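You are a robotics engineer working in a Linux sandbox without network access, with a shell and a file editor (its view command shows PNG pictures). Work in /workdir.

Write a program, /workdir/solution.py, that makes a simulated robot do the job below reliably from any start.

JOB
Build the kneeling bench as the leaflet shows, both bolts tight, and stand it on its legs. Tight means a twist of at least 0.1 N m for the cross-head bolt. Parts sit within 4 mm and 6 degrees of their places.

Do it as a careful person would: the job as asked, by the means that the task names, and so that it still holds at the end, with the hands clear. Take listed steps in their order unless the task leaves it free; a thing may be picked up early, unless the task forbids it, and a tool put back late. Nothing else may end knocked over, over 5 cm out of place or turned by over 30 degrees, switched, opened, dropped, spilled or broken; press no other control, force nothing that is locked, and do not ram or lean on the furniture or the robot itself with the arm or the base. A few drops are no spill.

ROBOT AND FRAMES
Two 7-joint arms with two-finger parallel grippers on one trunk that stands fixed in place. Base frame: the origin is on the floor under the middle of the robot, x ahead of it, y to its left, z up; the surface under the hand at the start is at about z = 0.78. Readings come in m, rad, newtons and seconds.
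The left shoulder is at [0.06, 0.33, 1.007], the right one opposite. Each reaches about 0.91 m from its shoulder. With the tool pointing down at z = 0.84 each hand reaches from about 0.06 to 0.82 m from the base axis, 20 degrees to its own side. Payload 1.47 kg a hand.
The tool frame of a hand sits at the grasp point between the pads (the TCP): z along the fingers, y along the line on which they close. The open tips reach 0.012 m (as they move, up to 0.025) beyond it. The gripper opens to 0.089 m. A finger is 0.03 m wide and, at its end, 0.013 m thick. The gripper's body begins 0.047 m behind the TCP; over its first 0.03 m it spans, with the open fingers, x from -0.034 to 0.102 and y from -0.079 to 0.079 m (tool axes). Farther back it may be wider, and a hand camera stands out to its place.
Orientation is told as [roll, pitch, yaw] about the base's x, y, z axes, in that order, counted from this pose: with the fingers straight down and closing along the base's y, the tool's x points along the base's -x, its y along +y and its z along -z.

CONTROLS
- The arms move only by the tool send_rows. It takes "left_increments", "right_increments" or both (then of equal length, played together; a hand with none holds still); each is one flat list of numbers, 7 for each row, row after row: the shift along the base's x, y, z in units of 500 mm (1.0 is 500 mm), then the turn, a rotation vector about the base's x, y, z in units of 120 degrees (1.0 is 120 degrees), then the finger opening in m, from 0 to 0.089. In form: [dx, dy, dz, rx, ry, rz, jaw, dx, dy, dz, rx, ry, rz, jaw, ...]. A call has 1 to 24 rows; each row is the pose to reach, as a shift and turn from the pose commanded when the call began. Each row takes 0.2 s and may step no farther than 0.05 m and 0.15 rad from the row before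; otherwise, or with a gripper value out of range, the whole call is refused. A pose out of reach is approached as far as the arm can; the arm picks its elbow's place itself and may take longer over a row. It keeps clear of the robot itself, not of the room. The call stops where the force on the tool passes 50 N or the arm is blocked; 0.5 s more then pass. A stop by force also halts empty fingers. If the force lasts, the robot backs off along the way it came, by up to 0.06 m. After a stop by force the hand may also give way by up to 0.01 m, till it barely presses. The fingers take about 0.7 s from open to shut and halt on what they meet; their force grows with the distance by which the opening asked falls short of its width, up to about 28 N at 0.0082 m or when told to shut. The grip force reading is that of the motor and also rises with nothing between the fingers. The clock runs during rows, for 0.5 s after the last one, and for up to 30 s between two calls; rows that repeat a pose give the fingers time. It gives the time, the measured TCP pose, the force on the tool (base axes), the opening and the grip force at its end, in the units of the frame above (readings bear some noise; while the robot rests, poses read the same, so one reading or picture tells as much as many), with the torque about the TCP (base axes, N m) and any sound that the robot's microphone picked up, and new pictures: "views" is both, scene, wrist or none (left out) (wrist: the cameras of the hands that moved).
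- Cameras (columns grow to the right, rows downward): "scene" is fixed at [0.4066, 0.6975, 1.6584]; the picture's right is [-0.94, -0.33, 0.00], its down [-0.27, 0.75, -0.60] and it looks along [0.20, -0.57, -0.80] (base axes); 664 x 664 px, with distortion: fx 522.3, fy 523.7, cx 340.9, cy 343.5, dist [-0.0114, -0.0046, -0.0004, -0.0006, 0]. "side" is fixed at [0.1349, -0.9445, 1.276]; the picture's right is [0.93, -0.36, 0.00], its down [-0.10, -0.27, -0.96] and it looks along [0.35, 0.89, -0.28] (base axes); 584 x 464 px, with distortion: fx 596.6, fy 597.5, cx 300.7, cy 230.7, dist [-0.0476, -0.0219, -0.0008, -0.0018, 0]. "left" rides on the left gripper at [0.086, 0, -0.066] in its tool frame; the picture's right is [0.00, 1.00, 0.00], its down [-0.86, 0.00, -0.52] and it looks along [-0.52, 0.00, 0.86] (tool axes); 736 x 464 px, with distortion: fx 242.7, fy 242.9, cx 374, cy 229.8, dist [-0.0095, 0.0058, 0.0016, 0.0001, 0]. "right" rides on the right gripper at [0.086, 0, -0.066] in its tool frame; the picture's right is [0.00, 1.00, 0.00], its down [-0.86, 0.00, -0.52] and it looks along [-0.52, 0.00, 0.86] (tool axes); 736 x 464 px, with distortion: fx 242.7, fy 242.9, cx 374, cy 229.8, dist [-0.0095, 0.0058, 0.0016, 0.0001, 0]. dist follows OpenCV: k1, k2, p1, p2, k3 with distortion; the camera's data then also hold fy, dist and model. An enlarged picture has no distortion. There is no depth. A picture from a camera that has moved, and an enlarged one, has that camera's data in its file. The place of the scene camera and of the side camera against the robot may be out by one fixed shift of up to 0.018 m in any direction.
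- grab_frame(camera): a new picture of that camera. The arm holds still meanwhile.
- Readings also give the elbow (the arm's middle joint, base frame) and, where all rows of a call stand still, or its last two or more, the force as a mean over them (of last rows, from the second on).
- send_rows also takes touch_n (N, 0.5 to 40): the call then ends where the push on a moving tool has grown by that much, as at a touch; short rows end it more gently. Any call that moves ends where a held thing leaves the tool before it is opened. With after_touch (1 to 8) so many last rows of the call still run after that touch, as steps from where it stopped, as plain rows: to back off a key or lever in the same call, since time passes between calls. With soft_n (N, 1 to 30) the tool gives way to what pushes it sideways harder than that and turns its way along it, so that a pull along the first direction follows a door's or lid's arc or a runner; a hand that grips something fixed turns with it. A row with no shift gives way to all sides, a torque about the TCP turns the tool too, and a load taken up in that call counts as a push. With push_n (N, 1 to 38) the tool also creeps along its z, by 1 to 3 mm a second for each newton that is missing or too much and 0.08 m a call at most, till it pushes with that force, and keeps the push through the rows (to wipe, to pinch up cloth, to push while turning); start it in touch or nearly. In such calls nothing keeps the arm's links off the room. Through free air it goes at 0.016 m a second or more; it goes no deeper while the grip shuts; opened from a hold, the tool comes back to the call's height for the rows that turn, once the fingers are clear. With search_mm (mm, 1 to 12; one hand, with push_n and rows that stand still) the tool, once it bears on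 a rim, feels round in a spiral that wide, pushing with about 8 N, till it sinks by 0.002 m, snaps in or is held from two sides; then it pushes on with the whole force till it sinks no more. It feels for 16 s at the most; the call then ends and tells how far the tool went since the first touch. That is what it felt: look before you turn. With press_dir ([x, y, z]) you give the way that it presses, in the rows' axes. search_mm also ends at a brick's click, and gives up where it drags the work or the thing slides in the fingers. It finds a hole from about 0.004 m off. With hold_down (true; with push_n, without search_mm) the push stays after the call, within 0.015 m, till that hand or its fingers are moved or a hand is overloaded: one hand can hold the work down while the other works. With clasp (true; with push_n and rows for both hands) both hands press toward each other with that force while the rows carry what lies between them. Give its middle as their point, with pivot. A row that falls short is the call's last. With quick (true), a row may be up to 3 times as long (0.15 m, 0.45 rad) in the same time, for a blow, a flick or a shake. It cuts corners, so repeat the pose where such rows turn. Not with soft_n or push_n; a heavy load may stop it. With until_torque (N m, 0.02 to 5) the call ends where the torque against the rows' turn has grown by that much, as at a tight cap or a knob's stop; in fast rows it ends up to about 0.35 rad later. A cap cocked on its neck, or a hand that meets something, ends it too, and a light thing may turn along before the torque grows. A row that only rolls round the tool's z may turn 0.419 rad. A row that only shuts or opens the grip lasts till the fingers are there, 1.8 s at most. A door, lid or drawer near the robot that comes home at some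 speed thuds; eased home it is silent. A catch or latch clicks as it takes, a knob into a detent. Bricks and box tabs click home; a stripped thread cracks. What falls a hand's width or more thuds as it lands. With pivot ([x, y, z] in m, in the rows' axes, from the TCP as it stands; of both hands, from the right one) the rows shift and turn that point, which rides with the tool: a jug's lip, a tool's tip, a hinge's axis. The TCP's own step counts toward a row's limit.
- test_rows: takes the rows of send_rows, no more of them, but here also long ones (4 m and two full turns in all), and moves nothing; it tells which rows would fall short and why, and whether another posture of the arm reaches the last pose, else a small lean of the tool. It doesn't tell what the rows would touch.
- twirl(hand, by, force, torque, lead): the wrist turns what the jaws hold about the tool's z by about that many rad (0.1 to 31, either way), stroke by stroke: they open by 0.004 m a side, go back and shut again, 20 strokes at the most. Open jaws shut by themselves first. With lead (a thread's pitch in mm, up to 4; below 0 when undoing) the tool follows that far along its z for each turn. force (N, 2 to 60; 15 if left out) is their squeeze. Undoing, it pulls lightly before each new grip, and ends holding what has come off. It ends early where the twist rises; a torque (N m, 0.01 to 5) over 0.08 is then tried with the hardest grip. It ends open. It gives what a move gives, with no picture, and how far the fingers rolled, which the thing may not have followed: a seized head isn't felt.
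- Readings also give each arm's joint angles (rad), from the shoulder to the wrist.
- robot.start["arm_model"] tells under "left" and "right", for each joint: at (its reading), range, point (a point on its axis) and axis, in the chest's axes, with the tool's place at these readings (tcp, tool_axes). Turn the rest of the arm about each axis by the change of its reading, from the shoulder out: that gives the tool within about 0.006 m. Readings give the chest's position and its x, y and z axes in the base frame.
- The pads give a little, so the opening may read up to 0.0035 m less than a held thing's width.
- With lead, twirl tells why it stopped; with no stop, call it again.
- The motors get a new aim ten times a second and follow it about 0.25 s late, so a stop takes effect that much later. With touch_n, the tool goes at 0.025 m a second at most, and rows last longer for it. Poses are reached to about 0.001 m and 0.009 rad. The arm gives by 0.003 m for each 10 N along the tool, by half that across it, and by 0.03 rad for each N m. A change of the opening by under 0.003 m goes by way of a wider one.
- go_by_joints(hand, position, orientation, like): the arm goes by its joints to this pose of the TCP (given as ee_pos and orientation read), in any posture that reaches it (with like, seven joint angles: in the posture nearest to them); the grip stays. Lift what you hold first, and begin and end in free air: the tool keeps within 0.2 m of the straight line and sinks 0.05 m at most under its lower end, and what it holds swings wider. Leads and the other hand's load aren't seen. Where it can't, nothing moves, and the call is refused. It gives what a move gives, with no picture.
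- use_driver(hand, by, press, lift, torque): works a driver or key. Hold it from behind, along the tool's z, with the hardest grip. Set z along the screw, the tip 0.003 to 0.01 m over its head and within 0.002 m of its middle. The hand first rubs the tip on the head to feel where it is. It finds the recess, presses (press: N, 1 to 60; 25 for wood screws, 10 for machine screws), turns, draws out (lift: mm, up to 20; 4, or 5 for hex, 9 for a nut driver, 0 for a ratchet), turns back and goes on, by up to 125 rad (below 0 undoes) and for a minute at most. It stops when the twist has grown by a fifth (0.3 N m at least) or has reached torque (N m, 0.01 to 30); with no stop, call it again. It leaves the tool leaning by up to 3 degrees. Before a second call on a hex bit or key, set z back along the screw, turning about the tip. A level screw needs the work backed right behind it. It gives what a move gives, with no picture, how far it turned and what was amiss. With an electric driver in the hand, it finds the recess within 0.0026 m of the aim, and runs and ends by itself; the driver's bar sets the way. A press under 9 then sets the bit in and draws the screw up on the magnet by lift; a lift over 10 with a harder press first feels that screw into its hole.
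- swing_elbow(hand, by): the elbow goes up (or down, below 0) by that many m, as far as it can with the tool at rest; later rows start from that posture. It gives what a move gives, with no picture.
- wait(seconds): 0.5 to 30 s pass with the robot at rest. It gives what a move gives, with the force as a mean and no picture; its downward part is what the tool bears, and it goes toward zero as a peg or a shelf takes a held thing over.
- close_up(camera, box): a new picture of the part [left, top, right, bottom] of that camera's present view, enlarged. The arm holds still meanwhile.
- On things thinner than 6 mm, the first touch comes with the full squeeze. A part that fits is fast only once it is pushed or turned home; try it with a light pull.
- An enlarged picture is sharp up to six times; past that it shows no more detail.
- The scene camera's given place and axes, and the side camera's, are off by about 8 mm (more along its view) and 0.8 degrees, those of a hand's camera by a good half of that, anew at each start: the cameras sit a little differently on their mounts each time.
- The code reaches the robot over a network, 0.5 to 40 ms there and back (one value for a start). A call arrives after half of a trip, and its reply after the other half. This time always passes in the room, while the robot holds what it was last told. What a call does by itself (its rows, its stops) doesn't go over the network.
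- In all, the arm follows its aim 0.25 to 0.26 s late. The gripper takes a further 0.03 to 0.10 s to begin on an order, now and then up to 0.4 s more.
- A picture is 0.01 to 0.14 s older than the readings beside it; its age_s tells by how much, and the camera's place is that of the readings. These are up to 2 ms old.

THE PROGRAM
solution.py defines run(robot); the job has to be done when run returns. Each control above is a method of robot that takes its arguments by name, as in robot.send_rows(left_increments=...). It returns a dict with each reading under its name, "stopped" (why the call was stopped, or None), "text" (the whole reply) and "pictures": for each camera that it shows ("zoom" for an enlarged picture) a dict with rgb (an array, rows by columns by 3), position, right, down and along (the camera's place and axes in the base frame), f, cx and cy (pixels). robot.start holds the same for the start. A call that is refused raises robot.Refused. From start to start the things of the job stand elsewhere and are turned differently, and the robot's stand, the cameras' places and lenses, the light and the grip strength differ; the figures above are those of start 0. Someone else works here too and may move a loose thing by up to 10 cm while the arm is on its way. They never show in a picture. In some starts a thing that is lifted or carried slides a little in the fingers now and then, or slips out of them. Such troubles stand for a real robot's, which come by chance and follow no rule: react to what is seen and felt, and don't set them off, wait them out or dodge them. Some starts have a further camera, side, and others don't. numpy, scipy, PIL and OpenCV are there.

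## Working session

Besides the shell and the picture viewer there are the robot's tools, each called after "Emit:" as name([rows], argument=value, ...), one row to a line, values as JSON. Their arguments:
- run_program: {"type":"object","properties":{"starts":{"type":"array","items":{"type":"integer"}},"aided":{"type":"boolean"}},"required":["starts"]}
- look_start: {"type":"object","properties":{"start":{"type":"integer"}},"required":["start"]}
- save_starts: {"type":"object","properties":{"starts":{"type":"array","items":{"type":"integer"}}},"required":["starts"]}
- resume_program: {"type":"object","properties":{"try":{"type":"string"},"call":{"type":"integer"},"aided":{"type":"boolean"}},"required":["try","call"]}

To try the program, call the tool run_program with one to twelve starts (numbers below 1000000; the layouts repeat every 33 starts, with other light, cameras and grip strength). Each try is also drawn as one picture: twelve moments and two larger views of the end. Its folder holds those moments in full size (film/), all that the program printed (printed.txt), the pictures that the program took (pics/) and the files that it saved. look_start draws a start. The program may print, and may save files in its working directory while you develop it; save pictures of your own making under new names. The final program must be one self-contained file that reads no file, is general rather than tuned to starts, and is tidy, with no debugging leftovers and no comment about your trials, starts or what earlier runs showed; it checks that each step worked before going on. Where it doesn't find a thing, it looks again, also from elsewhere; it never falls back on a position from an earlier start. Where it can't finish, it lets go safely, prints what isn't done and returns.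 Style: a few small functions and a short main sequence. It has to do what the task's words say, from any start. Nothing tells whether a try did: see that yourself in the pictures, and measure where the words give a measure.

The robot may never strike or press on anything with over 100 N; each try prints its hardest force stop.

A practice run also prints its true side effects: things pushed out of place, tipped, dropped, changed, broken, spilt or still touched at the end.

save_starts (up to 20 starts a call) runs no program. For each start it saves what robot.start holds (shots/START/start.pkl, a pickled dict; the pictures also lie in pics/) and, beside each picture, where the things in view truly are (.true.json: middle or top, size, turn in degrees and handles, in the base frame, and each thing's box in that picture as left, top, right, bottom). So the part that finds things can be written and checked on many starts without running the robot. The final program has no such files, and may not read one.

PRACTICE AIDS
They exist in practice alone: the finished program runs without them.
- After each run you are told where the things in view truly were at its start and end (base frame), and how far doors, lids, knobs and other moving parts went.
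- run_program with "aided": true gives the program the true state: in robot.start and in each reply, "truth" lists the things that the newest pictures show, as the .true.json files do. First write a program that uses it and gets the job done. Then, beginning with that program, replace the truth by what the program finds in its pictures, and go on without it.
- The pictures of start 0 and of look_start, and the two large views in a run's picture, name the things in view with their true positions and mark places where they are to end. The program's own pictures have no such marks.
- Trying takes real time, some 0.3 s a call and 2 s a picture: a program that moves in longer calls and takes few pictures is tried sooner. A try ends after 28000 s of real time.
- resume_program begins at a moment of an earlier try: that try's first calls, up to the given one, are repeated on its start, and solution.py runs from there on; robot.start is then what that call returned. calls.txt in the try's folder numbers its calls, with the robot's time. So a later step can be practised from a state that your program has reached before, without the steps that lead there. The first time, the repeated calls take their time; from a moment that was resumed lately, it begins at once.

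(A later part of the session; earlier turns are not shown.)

```bash
cd /workdir; cat src/h_main.py; cat watch.py hooks.py; cat spy.py
```

```text
# ---------------------------------------------------------------- the job

def get_ready(rig):
    if rig.driver_home is None:
        del rig.parts[1:]
        find_seat(rig)
        survey(rig)


def back_away(hand, keep=True):
    """Get a hand clear of the work; a part that it cannot keep is set down, and is then to be looked for."""
    rig, part = hand.rig, hand.held
    gripped = part and hand.opening > 0.004
    if gripped and keep and not part.lost and part.kind is not SEAT and not (part.kind is BAR and belongs(rig, part)):
        return
    if part:
        if gripped:
            hand.shift(-UP * 0.12, 0.025, touch_n=3)
        part.put(part.pose)
        part.lost = True
    if part or hand.pose.p[2] < TRAVEL:
        hand.grip(max(hand.jaw, hand.wide))
        with contextlib.suppress(Trouble):
            hand.move(hand.drawn_in(hand.pose @ Pose(-0.06 * UP), 0.005), 0.025, touch_n=10)


def recover(rig):
    """After a mishap: get the hands clear, and see anew where things are."""
    for hand in rig.hands:
        back_away(hand)
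    if rig.driver_home is None:
        return
    for part in rig.parts:
        if part.lost:
            locate(rig, part)
    holding = [hand.held.kind for hand in rig.hands if hand.held]
    if len(rig.tight) < 2 and holding in ([], [BAR]):
        hand = min(rig.hands, key=lambda hand: length(rig.seat.middle - hand.shoulder) + bool(hand.held))
        inspect(hand, next((kind for kind in (BOLT, BAR) if rig.fitted(kind)), LEG))


def finish(rig):
    for hand in rig.hands:
        back_away(hand, keep=False)
    for hand in rig.hands:
        park(hand)


STEPS = (("finding the parts", get_ready), ("setting the legs", set_legs), ("fitting the locking bar", fit_bar),
         ("putting the bolts in", set_bolts), ("tightening the bolts", tighten), ("standing the bench up", stand_up))


def run(robot):
    rig, done = Rig(robot), 0
    for attempt in range(10):
        try:
            if attempt:
                recover(rig)
            for done, (_, step) in enumerate(STEPS):
                step(rig)
            print("The bench is built, its bolts are tight and it stands on its legs.")
            break
        except Exception as trouble:
            print(f"Trouble with {STEPS[done][0]}: {trouble}")
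    else:
        print("Not done:", ", ".join(name for name, _ in STEPS[done:]))
    try:
        finish(rig)
    except Exception as trouble:
        print(f"The hands are not back at rest: {trouble}")
"""logging-only wrappers round the perception"""
import spy,core,builtins
from spy import *
STACK=[]
old_look=Hand.look
def look(self,*a,**k):
    v=old_look(self,*a,**k)
    for s in STACK: s['views'].append(v); s['truth']=list(spy.SPY.truth)+s['truth']
    return v
Hand.look=look
old_fit=core.fit
def fit_(*a,**k):
    m,q,n=old_fit(*a,**k)
    if STACK: STACK[-1]['q'].append(round(float(q),2))
    return m,q,n
core.fit=fit_
def newest(T):
    out=[]
    for t in T:
        if not any(o['name']==t['name'] and length(np.subtract(o['centre'],t['centre']))<.02 for o in out): out.append(t)
    return out
def watch(name,tag,get,limit=2.5):
    f=getattr(core,name)
    def g(*a,**k):
        hand=a[0] if isinstance(a[0],Hand) else None; rig=hand.rig if hand else a[0]
        s=dict(views=[v for x in a if isinstance(x,list) for v in x],truth=list(spy.SPY.truth) if any(isinstance(x,list) for x in a) else [],q=[]); b=state(rig); STACK.append(s)
        was={p:p.pose for p in rig.parts}; parts=get(*a) if name not in('survey','find_seat') else None
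        try: return f(*a,**k)
        finally:
            STACK.pop(); T=newest(s['truth']); parts=get(*a) if parts is None else parts
            record(tag,rig,hand,parts[0] if parts and name!='survey' else None,s['views'],b,T)
            for p in parts:
                d=miss(p,T); mv=length(p.pose@CENTRE[p.kind.name]-was[p]@CENTRE[p.kind.name])*1000 if p in was else 0
                line=f"{tag} {p.kind.name} moved {mv:.1f} {err(p,T)} q {s['q'][:2]} max {max(s['q'],default=0)}"
                log(f'#{spy.SPY.k}',line,'fitted' if p.fitted else '')
                if d is not None and length(d)>limit: print(f'#{spy.SPY.k}',line[:95])
    setattr(core,name,g)
watch('find_seat','findseat',lambda rig:rig.all(SEAT))
watch('survey','survey',lambda rig:[p for p in rig.parts if p.kind.name in NAMES],3)
watch('sight','sight',lambda h,p:[p])
watch('sight_held','held',lambda h:[h.held] if h.held else [],5)
watch('sight_seat','seat',lambda h,*a:[h.rig.seat])
watch('inspect','inspect',lambda h,k=None:h.rig.fitted(k)+[h.rig.seat],3)
watch('seat_stays','stays',lambda h,*a:[h.rig.seat])
watch('sight_tip','bit',lambda h,t:[h.held],6)
watch('locate','locate',lambda rig,p,*a:[p],0)
trace('lower_leg','close_on','let_go','insert','drive','feel_tip','screw','draw_tight','roll_bench','relay','recover','back_away','put_driver_back')

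TROUBLES=[0]; T0=time.time(); LIMIT=[6,3000]
class Abort(BaseException): pass
def print_(*a):
    builtins.print(*[str(x)[:130] for x in a]); log('PRINT',*a); TROUBLES[0]+=1
    if sys.exc_info()[1]:
        log([f.name for f in traceback.extract_tb(sys.exc_info()[2]) if f.name!='g'])
        if TROUBLES[0]>=LIMIT[0] or time.time()-T0>LIMIT[1]: raise Abort()
core.print=print_
old_raise=Hand.raise_elbow
def raise_elbow(h):
    n,e,p=spy.SPY.n,h.read('elbow'),h.pose; old_raise(h)
    if spy.SPY.n>n: log('  elbow',h.side,e,h.read('elbow'),'tool moved',length(h.pose.p-p.p).round(4),h.rig.reading['stopped'])
Hand.raise_elbow=raise_elbow

old_turn=core.turn_driver
def turn_(h,b,angle,*a,**k):
    r=old_turn(h,b,angle,*a,**k); d=h.held
    log('STROKE',round(angle,2),r,'miss',((d.pose.p-b.pose.p)*1000)[:2].round(1),'over bar',round((d.pose.p[2]-.828)*1000,1),'aim',b.pose.p,'tip',(d.local.p*1000).round(1),'lean',round(float(np.arccos(min(1,-h.pose.z[2]))),3),'F',h.read('force'),'M',h.read('moment'))
    return r
core.turn_driver=turn_
old_screw=core.screw
def screw_(h,b,*a):
    log('SCREW from',err(b),err(h.held)); r=old_screw(h,b,*a); h.look(); log('SCREW',r,err(b),err(h.held)); t=true_of(b); builtins.print('screw',r,t and t['centre'][2],end='; ')
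    return r
core.screw=screw_
import watch,spy,core,builtins,glob,os,re,random
from spy import *
START=int(re.search(r'start(\d+)',os.getcwd()).group(1)) if '/runs/' in os.getcwd() else 0
def quick_start(rig):
    f=[f for f in sorted(glob.glob(f'/workdir/runs/*_start{START}/rec/*survey*')) if os.getcwd() not in f][-1]
    for hand in rig.hands: hand.move(hand.drawn_in(hand.pose.at_height(max(hand.pose.p[2], 1.1))))
    set_state(rig,pickle.load(open(f,'rb'))['after'])
    if rig.driver_home is None:
        d=rig.one(DRIVER); rig.driver_home=d.pose
        if not rig.all(SHAFT): rig.parts.append(Part(SHAFT,d.pose)); rig.one(SHAFT).put(d.pose,d)
    for h in rig.hands:
        h.jaw=OPEN
        for k in range(3): h.look()
def use_quick_start():
    if not [f for f in glob.glob(f'/workdir/runs/*_start{START}/rec/*survey*') if os.getcwd() not in f]: return
    def get_ready(rig):
        if rig.driver_home is None: quick_start(rig)
    core.STEPS=(('finding',get_ready),)+core.STEPS[1:]
def drop(hand,poses):
    """opens the fingers during the last rows"""
    hand.follow(poses[:-2]); hand.jaw=hand.wide; hand.follow(poses[-2:]); hand.rig.call('wait',seconds=1.); hand.jaw=0; hand.follow([hand.pose])
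def measure_twist(rig):
    hd=rig.one(HAND_DRIVER); bolts=rig.all(BOLT)
    plan=choose(rig,hd,[pinch(UP*.135,0,l,.027,.05) for l in (0,)],.075,*[upright_ways(b,flat(b.pose.p),.03) for b in bolts[:1]])
    if plan.hand is None: bolts=bolts[::-1]; plan=choose(rig,hd,[pinch(UP*.135,0,0,.027,.05)],.075,*[upright_ways(b,flat(b.pose.p),.03) for b in bolts[:1]])
    h=plan.hand; h.jaw=.05; hd.put(plan.ways[0][0]); travel(h,hd.pose@plan.grip.pose+UP*.075); h.look()
    T=lambda n:[t for t in spy.SPY.truth if t['name']==n]
    hd.put(Pose(at_height(T('cross screwdriver')[0]['centre'],DRIVER_TIP),hd.pose.R)); home=hd.pose
    close_on(h,hd,plan.grip); h.shift(UP*.085)
    for b in bolts:
        goal=flat(b.pose.p+UP*.03,heading(plan.ways[1][0].x))
        if strain(h,[goal@hd.local.inv],.05,h.obstacles(hd))==np.inf: continue
        travel(h,goal@hd.local.inv); h.look()
        tb=true_of(b); td=T('cross screwdriver')[0]
        h.settle(h.pose+(at_height(np.subtract(tb['centre'],td['centre']),0)-UP*.022)); h.shift(-UP*.02,.02,touch_n=3); out=[]; y0=tb['yaw']; a0=tool_yaw(h.pose)
        m0=None
        for k in range(22):
            h.follow([h.pose.turned(-UP*.03*(j+1),h.pose.p) for j in range(4)],push_n=18); r=rig.reading; h.look(); m=r[h.side+'_moment'][2]; d=(y0-true_of(b)['yaw'])%360
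            log('tw',np.degrees(wrap(a0-tool_yaw(h.pose))).round(),d,r[h.side+'_moment'],h.pose.p[2]); out.append(f"{d:.0f}/{m:.2f}")
            if 12<d<180: break
        builtins.print('twist bolt deg/Nm',*out[-5:])
        h.shift(UP*.035,.04)
    raise watch.Abort()
    travel(h,(home+UP*.08)@hd.local.inv); h.settle((home+UP*.07)@hd.local.inv); h.move(home@hd.local.inv,.025,touch_n=4); let_go(h,home,None,UP*.075)
def with_twist():
    S=list(core.STEPS); done=[]
    def step(rig):
        if not done:
            done.append(1)
            try: measure_twist(rig)
            except (AttributeError,TypeError,IndexError) as e: builtins.print('twist hook',repr(e))
    S.insert(5,('twist',step)); core.STEPS=tuple(S)
def collect(rig):
    rnd=random.Random(START); seat=rig.seat
    def one(part,grips,rise,lift,places):
        ways=[w for p in places for w in upright_ways(part,seat.pose@p,.04)]
        plan=choose(rig,part,grips,rise,ways)
        if plan.hand is None: return log('no plan',part.kind.name)
        h=plan.hand; part.put(plan.ways[0][0]); h.jaw=plan.grip.jaw; travel(h,part.pose@plan.grip.pose+UP*rise); h.look()
        t=true_of(part); part.put(part.pose+at_height(t['centre']-part.pose@CENTRE[part.kind.name],0))
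        close_on(h,part,plan.grip); h.shift(UP*lift,.05)
        poses=route(h,plan.ways[1][0]@part.local.inv); drop(h,poses[:max(3,round(len(poses)*rnd.uniform(.25,1)))])
        core.back_away(h); area=flat(part.middle,heading(rig.front.x)); views=[]; TT=[]
        for s in ((.08,0),(-.08,0),(0,.08),(0,-.08)):
            views+=look_down(rig,area@[*s,0]); TT+=spy.SPY.truth
        TT+=rig.robot.grab_frame(camera='scene')['truth']; TT=watch.newest(TT)
        record('drop',rig,h,part,views,None,TT)
        others=[p.pose@CENTRE[p.kind.name] for p in rig.all(part.kind) if p is not part]
        t=[t for t in TT if t['name']==NAMES[part.kind.name] and all(length(o-t['centre'])>.012 for o in others)]
        if not t: builtins.print(part.kind.name,'gone'); rig.parts[:]=[p for p in rig.parts if not p.goes_with(part)]; return
        t=t[0]; builtins.print(part.kind.name,'from',(seat.pose.inv@part.middle).round(2),'to',(seat.pose.inv@t['centre']).round(3),t['tilt'])
        R=turn(UP*np.radians(t['yaw']))@turn((X if part.kind is LEG else Y)*np.radians(t['tilt']))
        if part.kind is LEG and t['tilt']>30: part.kind=LEG._replace(boxes=[box(.11,.11,.02)]); part.put(flat(t['centre']))
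        elif part.kind is DRIVER: pass
        else: part.put(Pose(t['centre']-R@CENTRE[part.kind.name],R))
        part.lost=False
    if START%2:
        keep=core.moves
        def moves(*a): yield next(keep(*a))
        core.moves=moves; set_legs(rig)
    jobs=[(b,BOLT_GRIPS,.05,.03,[Pose(i+UP*.078)]) for b,i in zip(rig.all(BOLT),INSERTS)]
    legs=[(l,LEG_GRIPS,.075,.031,[Pose(s+UP*.042) for s in SLOTS[::1-2*k] if all(length(s-o.local.p)>.03 for o in rig.fitted(LEG))][:1]) for k,l in enumerate(rig.all(LEG)) if not l.fitted]
    bar=[(rig.one(BAR),bar_grips((0,-.04,-.08,-.11,-.135),(0,np.pi),(0,.2,-.2)),.06,.025,[flat([0,.035,.034],1.)])]
    drv=[(rig.one(DRIVER),DRIVER_GRIPS,.075,.085,[Pose(i+UP*.068) for i in INSERTS])]
    for j in jobs+(bar+legs if START%3 else legs+bar)+drv:
        try: one(*j)
        except (Trouble,TypeError) as e:
            builtins.print('skip',j[0].kind.name,str(e)[:60])
            for h in rig.hands: core.back_away(h,keep=False)
    raise watch.Abort()
def with_collect():
    core.STEPS=(core.STEPS[0],('collect',collect))
def with_ladder():
    old=core.lean_on; n=[0]
    def lean(h):
        n[0]+=1; rig=h.rig; b=min(rig.all(BOLT),key=lambda b:length(b.pose.p-h.held.pose.p))
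        def yaw():
            h.look(); return (true_of(b) or {'yaw':np.nan})['yaw']
        s=old(h); y0=yaw(); out=[]
        ladder={0:(11,13,13,15,15,18,18,22),1:(16,16,16,20,20,25)}[(n[0]+START)%2]
        for p in ladder:
            r=rig.call('send_rows',**h.rows([h.pose]*5),push_n=p,press_dir=list(-UP))
            out.append(f"{p}:{wrap(np.radians(y0-yaw()))*57.3:.0f}/{r[h.side+'_moment'][2]:.2f}"+('!'+re.sub(r'\D','',r['stopped'][30:75]) if r['stopped'] else ''))
        builtins.print('ladder',*out)
        return s
    core.lean_on=lean
def with_seating():
    old=core.lean_on
    def lean(h):
        rig=h.rig; R=rig.robot
        def tp():
            T=R.grab_frame(camera=h.side)['truth']; b=min([t for t in T if 'bolt' in t['name']],key=lambda t:length(np.subtract(t['centre'][:2],h.pose.p[:2])))
            return b['yaw'],[t.get('now') for t in T if 'shaft' in t['name']]
        def row(tag): y,s=tp(); log('EXP',tag,f'z {h.pose.p[2]:.4f} yaw {np.degrees(tool_yaw(h.pose)):.0f} F',h.read('force').round(1),'M',h.read('moment'),y,s,str(rig.reading["stopped"])[30:60]); return y
        row('start'); s=old(h); y0=row('run')
        h.shift(UP*.005,.03); h.shift(-UP*.01,.01,touch_n=2); row('touch'); m=[]
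        for k in range(12):
            rig.call('send_rows',**h.rows([h.pose.turned(-UP*.045*(j+1),h.held.pose.p) for j in range(4)]),push_n=3.5,press_dir=list(-UP),until_torque=.12); y1=row(k); m.append(h.read('moment')[2])
            if rig.reading['stopped'] or m[-1]>.09: break
        for p in (14,):
            rig.call('send_rows',**h.rows([h.pose]*5),push_n=p,press_dir=list(-UP)); y2=row(p)
        builtins.print('seat',len(m),max(m),y0,y1,y2)
        h.shift(UP*.006,.03)
        return s
    core.lean_on=lean
def with_strokes():
    old=core.turn_driver
    def turn_(h,angle,**k):
        r=old(h,angle,**k); rd=h.rig.reading; M,F=h.read('moment'),h.read('force')
        h.look(); b=min(h.rig.all(BOLT),key=lambda b:length(b.pose.p-h.held.pose.p)); t=true_of(b) or {}
        log('STROKE',round(angle,2),r,f'yaw {np.degrees(tool_yaw(h.pose)):.0f}','tip',((h.held.pose.p-b.pose.p)*1000).round(1),'M',M,'F',F,'bolt',t.get('centre'),t.get('yaw'),t.get('tilt'),'drv',err(h.held),'jaw',h.opening)
        return r
    core.turn_driver=turn_
def force_drop(kind,share,place=None):
    old=core.bring; done=[]
    def bring(hand,where):
        if hand.held.kind is kind and not done:
            done.append(1); seat=hand.rig.seat
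            goal=seat.pose@(where if place is None else Pose(place,where.R))@hand.held.local.inv
            poses=route(hand,goal); drop(hand,poses[:max(3,round(len(poses)*share))])
            raise Trouble('forced drop')
        return old(hand,where)
    core.bring=bring
"""development wrapper: logs calls, keeps the truth, records what the perception saw"""
import os,sys,pickle,time,copy,traceback
import numpy as np, cv2
import core
from core import *
np.set_printoptions(precision=4,suppress=True,linewidth=220)
LOG=open('log.txt','w') if '/runs/' in os.getcwd() else sys.stdout
NAMES={'seat':'bench seat','leg':'bench leg','locking bar':'locking bar','bolt':'cross-head bolt','electric driver':'electric cross screwdriver','driver':'cross screwdriver'}
CENTRE={'seat':[0,0,-.01],'leg':[0,0,.087],'locking bar':[0,0,0],'bolt':[0,0,-.0195],'electric driver':[0,0,.153],'driver':[0,0,.095]}
class Spy:
    def __init__(s,robot):
        s._r=robot; s.start=robot.start; s.truth=robot.start.get('truth',[]); s.all=list(s.truth); s.n=0; s.t=0; s.Refused=robot.Refused; s.views=[]; s.k=0
    def __getattr__(s,name):
        f=getattr(s._r,name)
        def call(**kw):
            r=f(**kw); s.n+=1; s.t=r.get('time_s',s.t)
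            if r.get('pictures'): s.truth=r.get('truth',[]); s.all+=s.truth
            if name=='send_rows':
                h='left' if 'left_increments' in kw else 'right'
                ex=[l[:150] for l in r['text'].split('\n') if not l.startswith(('left_','right_','chest','time_s','left joints','right joints','stops so far','truth','hardest press'))]
                ex=[l.replace("the force on the tool changed by as much as was asked",'touch')[:60] if 'as much as was' in l else l for l in ex]
                if ex or 'touch_n' in kw:
                    log('    ',h[0],{k:v for k,v in kw.items() if 'incr' not in k and k!='press_dir'},r[h+'_ee_pos'],'F',r.get(h+'_mean force',r[h+'_force']),'M',r[h+'_moment'],'jaw',r[h+'_opening'],*ex)
            if name=='test_rows' and 'every row' not in r['text']: log('     test',r['text'][:170].replace('\n',' '))
            return r
        return call
SPY=None
def log(*a): print(f'{SPY.n:3d} {SPY.t:5.1f}' if SPY else '',*a,file=LOG,flush=True)
def true_of(part,truth=None):
    c=part.pose@CENTRE[part.kind.name]
    T=[t for t in (SPY.truth if truth is None else truth) if t['name']==NAMES[part.kind.name]]
    return min(T,key=lambda t:length(np.array(t['centre'])-c),default=None)
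def miss(part,truth=None):
    t=true_of(part,truth); return None if t is None else (part.pose@CENTRE[part.kind.name]-t['centre'])*1000
def err(part,truth=None):
    t=true_of(part,truth)
    return 'unseen' if t is None else f"err {np.round(miss(part,truth),1)} yaw {np.degrees(heading(part.pose.x)):.1f}/{t['yaw']} tilt {np.degrees(np.arccos(min(1,part.pose.z[2]))):.1f}/{t['tilt']}"
def state(rig):
    idx=lambda c: None if c is None else c.side if isinstance(c,Hand) else rig.parts.index(c)
    P=lambda q: q and (q.p,q.R)
    return dict(parts=[(p.kind.name,p.local.p,p.local.R,idx(p.carrier)) for p in rig.parts],lost=[p.lost for p in rig.parts],
                reading={k:v for k,v in rig.reading.items() if k not in('pictures','truth','text','arm_model')},tight=[idx(p) for p in rig.tight],
                hands={h.side:(h.fix.copy(),h.jaw) for h in rig.hands},wide=[h.wide for h in rig.hands],front=P(rig.front),home=P(rig.driver_home))
def pack(v):
    d=dict(v.__dict__); d={k:d[k] for k in('rgb','mounted','f','centre','dist','size','camera','in_front')}
    d['rgb']=cv2.imencode('.png',d['rgb'],[cv2.IMWRITE_PNG_COMPRESSION,1])[1]
    for k in('mounted','camera'): d[k]=(d[k].p,d[k].R)
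    return d
def record(kind,rig,hand,part,views,before=None,truth=None,**extra):
    os.makedirs('rec',exist_ok=True); SPY.k+=1
    pickle.dump(dict(kind=kind,side=hand and hand.side,part=part and rig.parts.index(part),views=[pack(v) for v in views],state=before or state(rig),after=state(rig),truth=SPY.truth if truth is None else truth,call=SPY.n,**extra),
                open(f"rec/{SPY.k:03d}_{kind}_{part.kind.name.split()[-1] if part else ''}.pkl",'wb'))
def trace(*names):
    for name in names:
        def wrap_(f,name=name):
            def g(*a,**k):
                try: return f(*a,**k)
                finally: log(name,*[x.side if isinstance(x,Hand) else x.kind.name for x in a if isinstance(x,(Hand,Part))],*[f'{x.pose.p} lean {np.arccos(min(1,-x.pose.z[2])):.2f} roll {x.roll(x.pose):.1f} q7 {x.read("joint angles")[6]:.1f} jaw {x.opening}' for x in a[:1] if isinstance(x,Hand)])
            return g
        setattr(core,name,wrap_(getattr(core,name)))
def run(robot):
    global SPY
    SPY=Spy(robot); t=time.time()
    try: core.run(SPY); log('END')
    except BaseException as e:
        log('FAIL',traceback.format_exc()[-1500:]); print('FAIL',repr(e),[f.name for f in traceback.extract_tb(e.__traceback__)][2:])
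    print(f'sim {SPY.t:.0f} real {time.time()-t:.0f}')
KINDS={k.name:k for k in vars(core).values() if isinstance(k,Kind)}
KINDS['hand driver']=DRIVER; KINDS['bit']=SHAFT
def set_state(rig,st):
    rig.parts=[Part(KINDS[n],Pose(p,R)) for n,p,R,c in st['parts']]
    for part,(n,p,R,c) in zip(rig.parts,st['parts']):
        part.carrier=None if c is None else rig.hands[c=='right'] if isinstance(c,str) else rig.parts[c]
    for h in rig.hands: h.fix,h.jaw=st['hands'][h.side]
    for h,w in zip(rig.hands,st.get('wide',())): h.wide=w
    for p,l in zip(rig.parts,st.get('lost',())): p.lost=l
    rig.tight=[rig.parts[i] for i in st.get('tight',())]
    if st.get('front'): rig.front=Pose(*st['front'])
    if st.get('home'): rig.driver_home=Pose(*st['home'])
    if any(n=='bit' for n,*_ in st['parts']):
        d=rig.one(DRIVER); rig.one(SHAFT).put(d.pose,d); rig.driver_home=d.pose
def resume(robot,rec,which='after'):
    global SPY
    import glob
    start=dict(robot.start)
    if 'left_ee_pos' not in start: start=dict(robot.wait(seconds=.5))
    start['pictures']={c:robot.grab_frame(camera=c)['pictures'][c] for c in('left','right')}
    SPY=Spy(robot); SPY.start=start; rig=Rig(SPY)
    set_state(rig,pickle.load(open(glob.glob('/workdir/runs/'+rec+'*')[0],'rb'))[which])
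    return rig
```

```bash
cd /workdir; cat t_str.py; cat t_h.py; cat t_loc.py; cat recs.py; cat sub.py; grep -h -B9 "lower_leg" runs/050_start173/log.txt | cut -c1-200 | head -30
```

```text
import sys,re,glob
for pat in sys.argv[1:]:
  for f in sorted(glob.glob(f'/workdir/runs/{pat}*/log.txt')):
    print('==',f.split('/')[-2]); out=''
    for l in open(f):
        m=re.search(r'STROKE (\S+) (\w+) miss \[(.*?)\] over bar (\S+) .*tip \[(.*?)\].*F \[(.*?)\] M \[(.*?)\]',l)
        if m:
            a,r,miss,h,tip,F,M=m.groups(); miss=[float(x) for x in miss.split()]; mz=float(M.split()[2]); d=(miss[0]**2+miss[1]**2)**.5
            out+={'0.8':' (','2.34':' ','0.07':' +','-0.04':' -'}[a]+f"{h}/{d:.1f}"+(f"/m{mz:.2f}" if abs(mz)>.045 else '')+('!' if r=='True' else '')+(')' if a=='2.34' else '')
        elif 'SCREW from' in l: out=re.search(r'err \[.*?\]',l).group(0)
        elif 'SCREW' in l: print(out,'=>',l.split()[3])
from recs import *
import sys,inspect as I
src=I.getsource(core.sight_held)
def variant(top,shaft,doubt):
    E=np.concatenate([rod((0.0117, 0.0892), (0.0117, 0.1), without=1), rod((0.0108, 0.106), (0.0135, 0.13), *top, without=-1)])
    K=DRIVER._replace(looks=DRIVER.looks._replace(edges=E))
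    core.with_riders=(lambda rig,p:[p]+[o for o in rig.parts if o.carrier is p]) if shaft else (lambda rig,p:[p])
    exec(src.replace('else 0.09','else %f'%doubt),vars(core)); errs=[]
    for f in FS:
        r=load(f); p=r['part']; h=r['hand']; V=list(r['views']); h.look=lambda *a:V.pop(0); p.kind=K
        try: e0,_,t=terr(r)
        except ValueError: continue
        try: core.sight_held(h)
        except Trouble as e: pass
        errs.append(length(terr(r)[0]))
    errs=np.array(errs); print(top,shaft,doubt,'n',len(errs),'mean %.1f >3: %d >5: %d >8: %d'%(errs.mean(),(errs>3).sum(),(errs>5).sum(),(errs>8).sum()),flush=True)
FS=[f for f in files('held_driver','048') if not('start85' in f and int(f.split('/')[-1][:3])>52)]
A=((0.0145, 0.168), (0.0138, 0.185), (0.011, 0.19)); B=((0.0145, 0.165), (0.0125, 0.186), (0.0095, 0.19)); C=((0.0143, 0.165), (0.0130, 0.185), (0.0100, 0.189))
if __name__=='__main__':
  for v in [(A,0,.02),(B,0,.02),(A,1,.02),(B,1,.02),(B,1,.04),(C,1,.02)][int(sys.argv[1])::2]: variant(*v)
from recs import *
import sys,time
BAD=('038_start3/rec/010','038_start33/rec/009','038_start6/rec/004','038_start68/rec/004','038_start68/rec/005','038_start71/rec/009')
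F=[f for f in files('drop','038') if not any(b in f for b in BAD) and 'driver' not in f]+files('locate','047')+files('locate','037')+files('locate','035_start38')+files('locate','04[89]')+files('locate','05?')
def truth_for(r):
    rig,p=r['rig'],r['part']; name=p.kind.name
    others=[q.pose@spy.CENTRE[name] for q in rig.all(p.kind) if q is not p]
    t=[t for t in r['truth'] if t['name']==spy.NAMES[name] and all(length(o-t['centre'])>.012 for o in others)]
    return t[0] if t else None
def test(f):
    r=load(f); rig=r['rig']; p=r['part']; t=truth_for(r); V=list(r['views']); used=[0]
    if t is None: return None
    if p.carrier in rig.hands: p.put(p.pose)
    def ld(rig,point):
        used[0]+=1; return V[2*used[0]-2:2*used[0]]
    core.look_down=ld; t0=time.time()
    try: core.locate(rig,p); res=''
    except Trouble as e: res='NOT SEEN'
    e=(p.pose@spy.CENTRE[p.kind.name]-t['centre'])*1000; per=360 if p.kind in (LEG,BOLT,DRIVER) else 180
    tilt=np.degrees(np.arccos(np.clip(p.pose.z[2],-1,1)))
    ok=length(e)<4 and abs(tilt-t['tilt'])<(10 if p.kind is BOLT else 3) and not res
    print('ok ' if ok else 'BAD',F.index(f),f[18:].replace('/rec','').replace('_drop','')[:-4],e.round(0),f"tilt {tilt:.0f}/{t['tilt']} yaw {np.degrees(heading(p.pose.x)):.0f}/{t['yaw']} z {t['centre'][2]} looks {used[0]} {time.time()-t0:.0f}s",res,flush=True)
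    return r
if __name__=='__main__':
    a=sys.argv[1]
    for f in (F[int(a[1:])::2] if a[0]=='h' else [F[int(k)] for k in sys.argv[1:]]): test(f)
"""offline access to recorded views"""
import glob,pickle,cv2,numpy as np,core
from core import *
import spy
def unpack(d):
    v=View.__new__(View); v.__dict__.update(d); v.rgb=cv2.imdecode(d['rgb'],1); v.mounted=Pose(*d['mounted']); v.camera=Pose(*d['camera']); return v
class Still:
    def __init__(s): s.start=pickle.load(open('/workdir/shots/0/start.pkl','rb'))
_still=Still()
def load(f,after=False):
    r=pickle.load(open(f,'rb')); rig=Rig(_still); st=r['after' if after else 'state']; rig.reading=st['reading']; spy.set_state(rig,st)
    r['views']=[unpack(v) for v in r['views']]; r['rig']=rig; r['hand']=r['side'] and rig.hands[r['side']=='right']; r['part']=r['part'] and rig.parts[r['part']]; r['file']=f
    return r
def files(pat,runs='02[78]'): return sorted(glob.glob(f'/workdir/runs/{runs}'+('' if 'start' in runs else '*')+f'/rec/*{pat}*'))
_load=load
def load(f,after=False):
    r=_load(f,after); h=r['hand']
    for v in r['views']:
        v.rig=r['rig']
        if not hasattr(v,'in_front'):
            if h is not None and r['kind']!='cal': v.in_front=h.boxes(h.pose,h.opening)
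            else:
                P=v.mounted@r['rig'].hands[0].mount.inv; v.in_front=placed(gripper_boxes(OPEN),P)
    return r
def draw(view,parts,motion=Pose(),col=(0,255,255),im=None,up=1):
    if im is None: im=cv2.resize(view.rgb[...,::-1],None,fx=up,fy=up,interpolation=cv2.INTER_CUBIC)
    for part in parts:
        o=[p.boxes for p in view.rig.parts[1:] if p not in parts]+[np.zeros((0,4,3))]
        P,_=silhouette(view,part,motion,np.concatenate(o))
        for q in view.pixels(P): cv2.circle(im,tuple(np.round((q+.5)*up-.5).astype(int)),1,col,-1)
    return im
def terr(r,pose=None):
    part=r['part']; pose=pose or part.pose; c=pose@spy.CENTRE[part.kind.name]
    T=[t for t in r['truth'] if t['name']==spy.NAMES[part.kind.name]]
    t=min(T,key=lambda t:length(np.array(t['centre'])-c)); per=180/max(1,part.kind.turns/2)
    return (c-t['centre'])*1000,(np.degrees(heading(pose.x))-t['yaw']+per/2)%per-per/2,t
np.set_printoptions(precision=2,suppress=True,linewidth=200)
def sub(p,*pairs):
    p='/workdir/src/'+[f for f in __import__('os').listdir('/workdir/src') if f.startswith(p)][0]
    s=open(p).read()
    for a,b in zip(pairs[::2],pairs[1::2]):
        if isinstance(a,tuple):
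            i=s.index(a[0]); j=s.index(a[1],i) if a[1] else len(s); s=s[:i]+b+s[j:]
        else:
            assert s.count(a)==1,(p,a,s.count(a)); s=s.replace(a,b)
    open(p,'w').write(s)
 99 143.9 #6 held leg moved 0.0 err [ 0.4 -0.1 -0.9] yaw 93.3/-87.0 tilt 0.1/1 q [0.63, 0.64] max 0.68 
100 147.2      r {'touch_n': 7.0} [0.3132, 0.1744, 0.9685] F [0.2, -0.3, -2.2] M [-0.01, 0.01, 0.0] jaw 0.018
102 149.7      r {'touch_n': 3.5} [0.3118, 0.1737, 0.9567] F [-0.1, 0.2, -2.1] M [0.03, 0.05, 0.04] jaw 0.018
103 150.4      r {'touch_n': 5} [0.3119, 0.1737, 0.9569] F [-0.27, -0.21, -1.74] M [-0.04, 0.03, 0.02] jaw 0.018
103 150.4 insert right [0.3119 0.1737 0.9569] lean 0.53 roll -1.3 q7 1.7 jaw 0.018
104 152.2      r {'touch_n': 2.5} [0.3034, 0.1734, 0.9565] F [0.8, -0.7, -1.6] M [0.04, -0.1, -0.01] jaw 0.018 stopped in row 6 (right hand): touch; the commanded pose now
105 153.9      r {'touch_n': 3.5} [0.3162, 0.1749, 0.9532] F [-0.1, 0.2, -1.1] M [-0.02, 0.0, 0.0] jaw 0.018
106 154.9      r {'touch_n': 3.5} [0.3167, 0.1748, 0.9483] F [-0.1, -0.4, -1.9] M [0.02, 0.06, 0.04] jaw 0.018
108 154.9 #7 held leg moved 0.0 err [-0.5  0.2 -0.9] yaw 93.4/-87.0 tilt 0.4/1 q [0.62, 0.62] max 0.68 
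109 156.2 lower_leg right [0.3168 0.1748 0.9483] lean 0.46 roll -1.2 q7 1.7 jaw 0.0255
--
137 190.7 #13 held leg moved 2.7 err [ 0.4 -0.1  0.4] yaw 93.5/-86.0 tilt 0.2/0 q [0.61, 0.65] max 0.66 
138 194.2      l {'touch_n': 7.0} [0.3422, -0.1447, 0.9523] F [0.5, -0.2, -1.5] M [0.0, 0.0, -0.02] jaw 0.0181
139 195.9      l {'touch_n': 3.5} [0.3427, -0.1453, 0.9412] F [0.4, 1.0, -3.1] M [0.0, 0.03, -0.02] jaw 0.0181
140 196.6      l {'touch_n': 5} [0.3426, -0.1454, 0.9412] F [0.3, -0.2, -2.0] M [0.05, 0.0, -0.03] jaw 0.0181
140 196.6 insert left [ 0.3426 -0.1454  0.9412] lean 0.08 roll -2.0 q7 -1.9 jaw 0.0181
141 198.4      l {'touch_n': 2.5} [0.3349, -0.1451, 0.94] F [0.3, -0.8, -2.0] M [0.03, 0.04, -0.02] jaw 0.0181 stopped in row 6 (left hand): touch; the commanded pose now 
142 200.1      l {'touch_n': 3.5} [0.3475, -0.1446, 0.9359] F [-1.3, -0.7, -1.4] M [-0.07, 0.14, 0.01] jaw 0.0181
143 201.0      l {'touch_n': 3.5} [0.347, -0.1445, 0.9321] F [-0.1, 0.3, -0.1] M [-0.01, 0.06, -0.03] jaw 0.0181
145 201.0 #14 held leg moved 0.0 err [0.8 0.4 0.5] yaw 93.3/-87.0 tilt 0.2/0 q [0.67, 0.68] max 0.69 
146 202.5 lower_leg left [ 0.346  -0.1453  0.9311] lean 0.00 roll -2.1 q7 -2.0 jaw 0.0254
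```

```bash
cd /workdir; grep -h "STROKE\|SCREW" runs/050_start182/log.txt | cut -c1-170 | head -75
```

```text
375 517.1 SCREW from err [-0.2  1.3  0. ] yaw 1.9/134.0 tilt 0.0/0 err [-0.8  2.   0.2] yaw 105.3/98.0 tilt 1.0/2
377 520.7 STROKE 0.8 False miss [ 0.1 -0.6] over bar 7.4 aim [ 0.3229 -0.2669  0.8375] tip [  1.1  -0.3 154.4] lean 0.009 F [-1.6 -0.6  7.3] M [-0.06  0.27  0.01]
378 523.8 STROKE 2.34 False miss [ 0.1 -0.4] over bar 6.0 aim [ 0.3229 -0.2672  0.8375] tip [  1.4  -0.5 154.4] lean 0.005 F [-0.5 -0.5  7.2] M [ 0.06 -0.03  0.03]
382 531.0 STROKE 0.8 False miss [-0.4 -0.4] over bar 5.9 aim [ 0.323  -0.2674  0.8368] tip [  1.2  -0.5 154.4] lean 0.009 F [-1.4 -2.   7.2] M [-0.21  0.13  0.05]
383 534.1 STROKE 2.34 False miss [0.7 0.1] over bar 5.4 aim [ 0.3228 -0.2676  0.8368] tip [  1.4  -0.4 154.4] lean 0.002 F [-0.8  0.3  5.7] M [-0.04  0.04  0.04]
387 541.4 STROKE 0.8 False miss [ 0.1 -0.3] over bar 5.3 aim [ 0.3231 -0.2675  0.8362] tip [  1.3   0.  154.4] lean 0.011 F [ 0.  -0.2  7.6] M [-0.12  0.12  0.03]
388 544.5 STROKE 2.34 False miss [0.2 0.1] over bar 4.9 aim [ 0.3231 -0.2676  0.8362] tip [  1.4  -0.1 154.4] lean 0.009 F [-1.  -0.4  7. ] M [-0.03  0.11  0.  ]
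392 551.7 STROKE 0.8 False miss [1.1 1.3] over bar 5.4 aim [ 0.323  -0.2673  0.8357] tip [  1.1   0.2 154.4] lean 0.004 F [-0.3  0.2  6.7] M [ 0.02  0.14 -0.01]
393 554.8 STROKE 2.34 False miss [-0.2 -2.2] over bar 5.0 aim [ 0.3235 -0.2667  0.8357] tip [  0.3   0.  154.4] lean 0.007 F [-0.2  0.4  5.7] M [-0.02  0.09 -0.02]
396 561.3 STROKE 0.8 False miss [0.  0.2] over bar 4.9 aim [ 0.3232 -0.2678  0.8352] tip [ -0.7  -0.2 154.4] lean 0.005 F [-0.9 -0.5  6.7] M [-0.13  0.13  0.04]
397 564.4 STROKE 2.34 False miss [-0.  -0.4] over bar 4.5 aim [ 0.3232 -0.2677  0.8352] tip [ -0.8  -0.2 154.4] lean 0.007 F [-1.5 -0.3  7.4] M [-0.03  0.21  0.01]
401 571.6 STROKE 0.8 False miss [-0.7 -0. ] over bar 4.0 aim [ 0.3235 -0.2679  0.8347] tip [ -1.   -0.5 154.4] lean 0.01 F [-2.1  0.1  6.7] M [-0.05  0.26  0.  ]
402 574.7 STROKE 2.34 False miss [-0.2 -0.1] over bar 3.5 aim [ 0.3231 -0.2679  0.8347] tip [ -0.8  -0.2 154.4] lean 0.013 F [-0.7 -0.8  5.2] M [-0.08  0.09  0.03]
406 582.0 STROKE 0.8 False miss [0.1 0.4] over bar 3.6 aim [ 0.3229 -0.2678  0.8342] tip [ -1.   -0.1 154.4] lean 0.01 F [-2.  -0.4  7.9] M [-0.11  0.26  0.  ]
407 585.1 STROKE 2.34 False miss [-0.2 -0.2] over bar 3.3 aim [ 0.3229 -0.2676  0.8342] tip [ -1.2  -0.1 154.4] lean 0.01 F [0.4 1.6 7.8] M [0.2  0.09 0.04]
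410 591.6 STROKE 0.8 False miss [-0.4  0.2] over bar 3.0 aim [ 0.3231 -0.2676  0.8337] tip [ -1.2  -0.5 154.4] lean 0.006 F [-1.5 -0.7  9. ] M [-0.13  0.27  0.02]
411 594.7 STROKE 2.34 False miss [ 0.1 -0.2] over bar 2.6 aim [ 0.3229 -0.2675  0.8337] tip [ -1.2  -0.2 154.4] lean 0.004 F [-1.2  1.4  6.4] M [ 0.24  0.09 -0.01]
415 601.9 STROKE 0.8 False miss [0.6 0.4] over bar 2.5 aim [ 0.3227 -0.2679  0.8332] tip [ -1.2   0.1 154.4] lean 0.012 F [-0.8  0.   7.2] M [-0.04  0.13  0.02]
416 605.0 STROKE 2.34 False miss [0.1 0.4] over bar 2.1 aim [ 0.323  -0.2677  0.8332] tip [ -1.5  -0.1 154.4] lean 0.009 F [-0.6  0.8  6.7] M [0.16 0.13 0.03]
420 612.2 STROKE 0.8 False miss [-0.1 -1.3] over bar 2.1 aim [ 0.3228 -0.267   0.8327] tip [ -1.9   0.2 154.4] lean 0.006 F [-1.8 -1.9  8.7] M [-0.2   0.25  0.02]
421 615.3 STROKE 2.34 False miss [0.7 0.1] over bar 1.5 aim [ 0.3228 -0.2676  0.8327] tip [ -1.3  -0.1 154.4] lean 0.017 F [-0.5 -0.8  7.4] M [-0.05  0.16  0.03]
425 622.5 STROKE 0.8 False miss [-0.  -0.1] over bar 1.3 aim [ 0.3233 -0.2676  0.8322] tip [ -1.3   0.1 154.4] lean 0.012 F [-2.  -0.3  7.6] M [-0.09  0.24 -0.01]
426 625.6 STROKE 2.34 False miss [-0.1  0.2] over bar 1.1 aim [ 0.3233 -0.2676  0.8322] tip [ -1.3   0.1 154.4] lean 0.013 F [-0.2  0.8  7.7] M [0.12 0.11 0.01]
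431 633.6 STROKE 0.8 False miss [-0.   0.1] over bar 0.8 aim [ 0.3235 -0.2675  0.832 ] tip [ -1.2  -0.2 154.4] lean 0.01 F [-2.9 -0.6  7.8] M [-0.05  0.43  0.01]
432 636.6 STROKE 2.34 True miss [-0.2 -0.5] over bar 0.5 aim [ 0.3235 -0.2674  0.832 ] tip [ -1.2  -0.2 154.4] lean 0.008 F [-0.1  1.7  0.2] M [-0.01  0.   -0.01]
433 637.9 STROKE 0.07 False miss [0.5 0.1] over bar 0.3 aim [ 0.3234 -0.2677  0.832 ] tip [ -1.4  -0.4 154.4] lean 0.004 F [-2.2  0.  11.2] M [0.07 0.33 0.03]
434 639.2 STROKE 0.07 False miss [0.1 0.2] over bar 0.5 aim [ 0.3236 -0.2676  0.832 ] tip [ -1.4  -0.1 154.4] lean 0.003 F [-2.2  0.3 12. ] M [0.03 0.28 0.16]
435 640.5 STROKE 0.07 False miss [0.2 0.1] over bar 0.4 aim [ 0.3237 -0.2675  0.832 ] tip [ -1.3  -0.1 154.4] lean 0.007 F [-1.7 -1.  11.3] M [-0.06  0.33  0.23]
436 641.8 STROKE -0.04 False miss [0.1 0.1] over bar 0.4 aim [ 0.3238 -0.2675  0.832 ] tip [ -1.3   0.1 154.4] lean 0.007 F [-2.5 -0.5 12.6] M [-0.02  0.33 -0.01]
437 641.8 SCREW True err [ 0.8  0.5 -0.5] yaw 1.9/-162.0 tilt 0.0/0 err [ 1.  -0.8 -0.6] yaw -75.9/-76.0 tilt 0.2/0
464 667.4 SCREW from err [-0.1  0.8  0. ] yaw 1.6/-71.0 tilt 0.0/0 err [-0.9  1.5  0.2] yaw 119.7/120.0 tilt 0.6/1
467 671.6 STROKE 0.8 False miss [-0.1 -0.1] over bar 6.7 aim [ 0.316  -0.0973  0.8375] tip [ -1.1  -0.2 153.8] lean 0.012 F [-0.4  0.1  5.2] M [-0.03  0.09  0.  ]
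468 674.8 STROKE 2.34 False miss [ 0.2 -0.7] over bar 6.3 aim [ 0.316  -0.0973  0.8375] tip [ -1.   -0.2 153.8] lean 0.016 F [-1.  -1.8  6.4] M [-0.25  0.04 -0.01]
472 682.0 STROKE 0.8 False miss [-0.1 -0.2] over bar 6.1 aim [ 0.316  -0.0973  0.837 ] tip [ -1.7  -0.4 153.8] lean 0.007 F [-0.9 -2.6  8.5] M [-0.37  0.23 -0.01]
473 685.1 STROKE 2.34 False miss [0.3 0.2] over bar 5.8 aim [ 0.3159 -0.0974  0.837 ] tip [ -1.5  -0.3 153.8] lean 0.009 F [-1.4 -1.5  6.6] M [-0.12  0.22  0.  ]
476 691.6 STROKE 0.8 False miss [-0.2  0.3] over bar 6.4 aim [ 0.3162 -0.0973  0.8365] tip [ -1.5  -0.3 153.8] lean 0.011 F [-0.8 -0.5  7.9] M [-0.15  0.17 -0.01]
477 694.7 STROKE 2.34 False miss [ 0.  -0.9] over bar 6.0 aim [ 0.3161 -0.0971  0.8365] tip [ -1.6  -0.2 153.8] lean 0.016 F [-2.1 -1.7  6.6] M [-0.06  0.29  0.03]
481 701.9 STROKE 0.8 False miss [-0.6  0.4] over bar 5.7 aim [ 0.3163 -0.0977  0.836 ] tip [ -1.8  -0.5 153.8] lean 0.016 F [-1.6 -0.2  7.3] M [-0.09  0.19 -0.02]
482 705.0 STROKE 2.34 False miss [ 0.1 -0.5] over bar 5.4 aim [ 0.3161 -0.0975  0.836 ] tip [ -1.9  -0.2 153.8] lean 0.014 F [-0.8 -0.1  4.7] M [ 0.02  0.14 -0.03]
485 711.5 STROKE 0.8 False miss [-0.4  0.7] over bar 5.2 aim [ 0.3164 -0.098   0.8355] tip [ -1.8  -0.4 153.8] lean 0.021 F [-0.7 -0.6  7.3] M [-0.11  0.16  0.  ]
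486 714.7 STROKE 2.34 False miss [-0.2 -0. ] over bar 4.9 aim [ 0.3162 -0.0977  0.8355] tip [ -2.1  -0.1 153.8] lean 0.015 F [-1.4  0.   6.2] M [-0.02  0.33  0.01]
491 722.6 STROKE 0.8 False miss [-0.3  0.1] over bar 4.8 aim [ 0.3162 -0.0976  0.835 ] tip [ -2.1  -0.3 153.8] lean 0.01 F [-1.6 -0.2  8.2] M [-0.05  0.24  0.05]
492 725.7 STROKE 2.34 False miss [-0.1 -0.4] over bar 4.3 aim [ 0.3161 -0.0976  0.835 ] tip [ -2.1  -0.1 153.8] lean 0.009 F [-2.3 -1.   7.4] M [-0.05  0.21  0.  ]
497 733.6 STROKE 0.8 False miss [-0.   1.1] over bar 4.2 aim [ 0.3161 -0.0981  0.8345] tip [ -1.9  -0.2 153.8] lean 0.02 F [0.8 0.4 6.3] M [0.01 0.02 0.01]
498 736.7 STROKE 2.34 False miss [-0.  -0.1] over bar 3.7 aim [ 0.3161 -0.0975  0.8345] tip [ -2.4  -0.  153.8] lean 0.013 F [-1.3 -0.1  7.3] M [-0.07  0.18  0.03]
502 743.9 STROKE 0.8 False miss [0.4 0.2] over bar 3.8 aim [ 0.3158 -0.0977  0.834 ] tip [ -2.5   0.2 153.8] lean 0.016 F [-1.  -0.8  8.4] M [-0.25  0.23 -0.01]
503 747.0 STROKE 2.34 False miss [-0.   0.3] over bar 3.4 aim [ 0.316  -0.0976  0.834 ] tip [ -2.6   0.1 153.8] lean 0.019 F [0.2 0.2 6.9] M [0.06 0.11 0.01]
506 753.6 STROKE 0.8 False miss [0.4 0. ] over bar 2.9 aim [ 0.3162 -0.0976  0.8335] tip [ -2.2   0.1 153.8] lean 0.016 F [-0.8 -1.1  6.9] M [-0.21  0.18  0.02]
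507 756.7 STROKE 2.34 False miss [-0.2  0.1] over bar 2.6 aim [ 0.3163 -0.0976  0.8335] tip [ -2.3  -0.1 153.8] lean 0.017 F [0.  0.4 6.7] M [0.08 0.01 0.  ]
510 763.2 STROKE 0.8 False miss [-0.3  0. ] over bar 3.1 aim [ 0.3164 -0.0973  0.833 ] tip [ -2.4  -0.4 153.8] lean 0.015 F [-2.2 -1.5  8.4] M [-0.2   0.32 -0.01]
511 766.3 STROKE 2.34 False miss [-0.1 -0.3] over bar 2.5 aim [ 0.3162 -0.0973  0.833 ] tip [ -2.3  -0.2 153.8] lean 0.014 F [-1.5  0.   7.9] M [-0.01  0.26  0.05]
516 774.3 STROKE 0.8 False miss [-0.1  0. ] over bar 2.4 aim [ 0.3164 -0.0975  0.8325] tip [ -2.3  -0.5 153.8] lean 0.018 F [-2.  -0.1  6.9] M [-0.06  0.33  0.03]
517 777.4 STROKE 2.34 False miss [0.3 0. ] over bar 2.0 aim [ 0.3164 -0.0975  0.8325] tip [ -2.3  -0.5 153.8] lean 0.017 F [-1.1  0.   7. ] M [0.   0.27 0.02]
521 784.6 STROKE 0.8 False miss [ 0.7 -1. ] over bar 4.7 aim [ 0.3166 -0.0977  0.832 ] tip [ -2.2  -0.4 153.8] lean 0.017 F [-1.5 -1.   6.6] M [-0.29  0.12 -0.01]
522 787.8 STROKE 2.34 False miss [0.2 0.1] over bar 2.4 aim [ 0.3169 -0.0981  0.832 ] tip [ -1.9  -0.8 153.8] lean 0.021 F [-0.5 -1.3  5.2] M [-0.07 -0.01  0.02]
525 794.3 STROKE 0.8 False miss [3.1 0.6] over bar 4.4 aim [ 0.3172 -0.0983  0.832 ] tip [ -1.6  -0.8 153.8] lean 0.021 F [ 0.4 -1.7  7.5] M [-0.1  -0.01  0.02]
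526 797.4 STROKE 2.34 False miss [ 1. -2.] over bar 4.1 aim [ 0.3188 -0.098   0.832 ] tip [ -2.3  -2.2 153.8] lean 0.026 F [3.7 0.6 7.2] M [-0.04 -0.36  0.02]
531 805.3 STROKE 0.8 False miss [ 2.9 -0.4] over bar -1.0 aim [ 0.3193 -0.0992  0.832 ] tip [ -3.3  -2.2 155.3] lean 0.038 F [ 3.3 -1.4  1.5] M [-0.18 -0.35  0.02]
532 808.4 STROKE 2.34 False miss [ 1.4 -1.8] over bar -0.9 aim [ 0.3207 -0.0993  0.832 ] tip [ -3.5  -3.6 155.3] lean 0.041 F [ 2.8 -2.6  6.2] M [-0.37 -0.37  0.02]
535 814.9 STROKE 0.8 False miss [1.6 1.7] over bar -1.0 aim [ 0.3213 -0.1003  0.832 ] tip [ -4.7  -3.2 155.2] lean 0.044 F [-0.5 -0.2  7.7] M [ 0.02  0.01 -0.02]
536 818.0 STROKE 2.34 False miss [ 2.  -0.6] over bar -0.9 aim [ 0.3221 -0.0995  0.832 ] tip [ -5.7  -3.8 155.2] lean 0.033 F [1.  0.4 7.5] M [ 0.04 -0.07 -0.02]
540 825.3 STROKE 0.8 False miss [0.3 1.8] over bar -1.1 aim [ 0.323  -0.1001  0.832 ] tip [ -6.2  -2.8 155.2] lean 0.055 F [-1.9 -0.4  7.7] M [-0.02  0.17  0.04]
541 828.4 STROKE 2.34 False miss [3.2 0.6] over bar -1.0 aim [ 0.3232 -0.0992  0.832 ] tip [ -7.1  -2.7 155.2] lean 0.044 F [0.3 1.6 8.2] M [ 0.08 -0.06  0.  ]
543 829.1 SCREW False err [ 8.8 -1.9 -0.5] yaw 1.6/-62.0 tilt 0.0/0 err [ 0.2 -0.  -0.2] yaw -60.2/-60.0 tilt 0.7/2
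563 848.0 SCREW from err [-0.4  0.1 -0.5] yaw 1.6/-62.0 tilt 0.0/0 err [-0.2  0.8 -0.2] yaw 120.2/120.0 tilt 2.6/2
567 852.9 STROKE 0.8 True miss [0.8 0.2] over bar 0.8 aim [ 0.3156 -0.0968  0.832 ] tip [ -1.8   0.3 154.4] lean 0.003 F [-0.2  0.5  0.4] M [0.02 0.03 0.03]
568 854.1 STROKE 0.07 False miss [0.1 0.3] over bar 0.7 aim [ 0.316  -0.0966  0.832 ] tip [ -1.9  -0.1 154.4] lean 0.005 F [-1.8 -1.9 11. ] M [-0.29  0.27  0.04]
569 855.5 STROKE 0.07 False miss [-0.1 -0. ] over bar 0.7 aim [ 0.316  -0.0965  0.832 ] tip [ -2.   -0.2 154.4] lean 0.005 F [-1.5 -1.3 10.3] M [-0.31  0.33  0.11]
570 856.8 STROKE 0.07 False miss [ 0.4 -0.2] over bar 0.7 aim [ 0.316  -0.0965  0.832 ] tip [ -2.   -0.1 154.4] lean 0.004 F [-1.3 -1.3 11.3] M [-0.27  0.34  0.22]
571 858.1 STROKE -0.04 False miss [-0.2  0.1] over bar 0.7 aim [ 0.3162 -0.0966  0.832 ] tip [ -2.   -0.3 154.4] lean 0.005 F [-2.9 -1.4 11.3] M [-0.21  0.49 -0.05]
572 858.1 SCREW True err [0.2 0.4 0.5] yaw 1.6/-95.0 tilt 0.0/0 err [-0.3  0.7 -0.3] yaw 81.2/81.0 tilt 0.5/1
```

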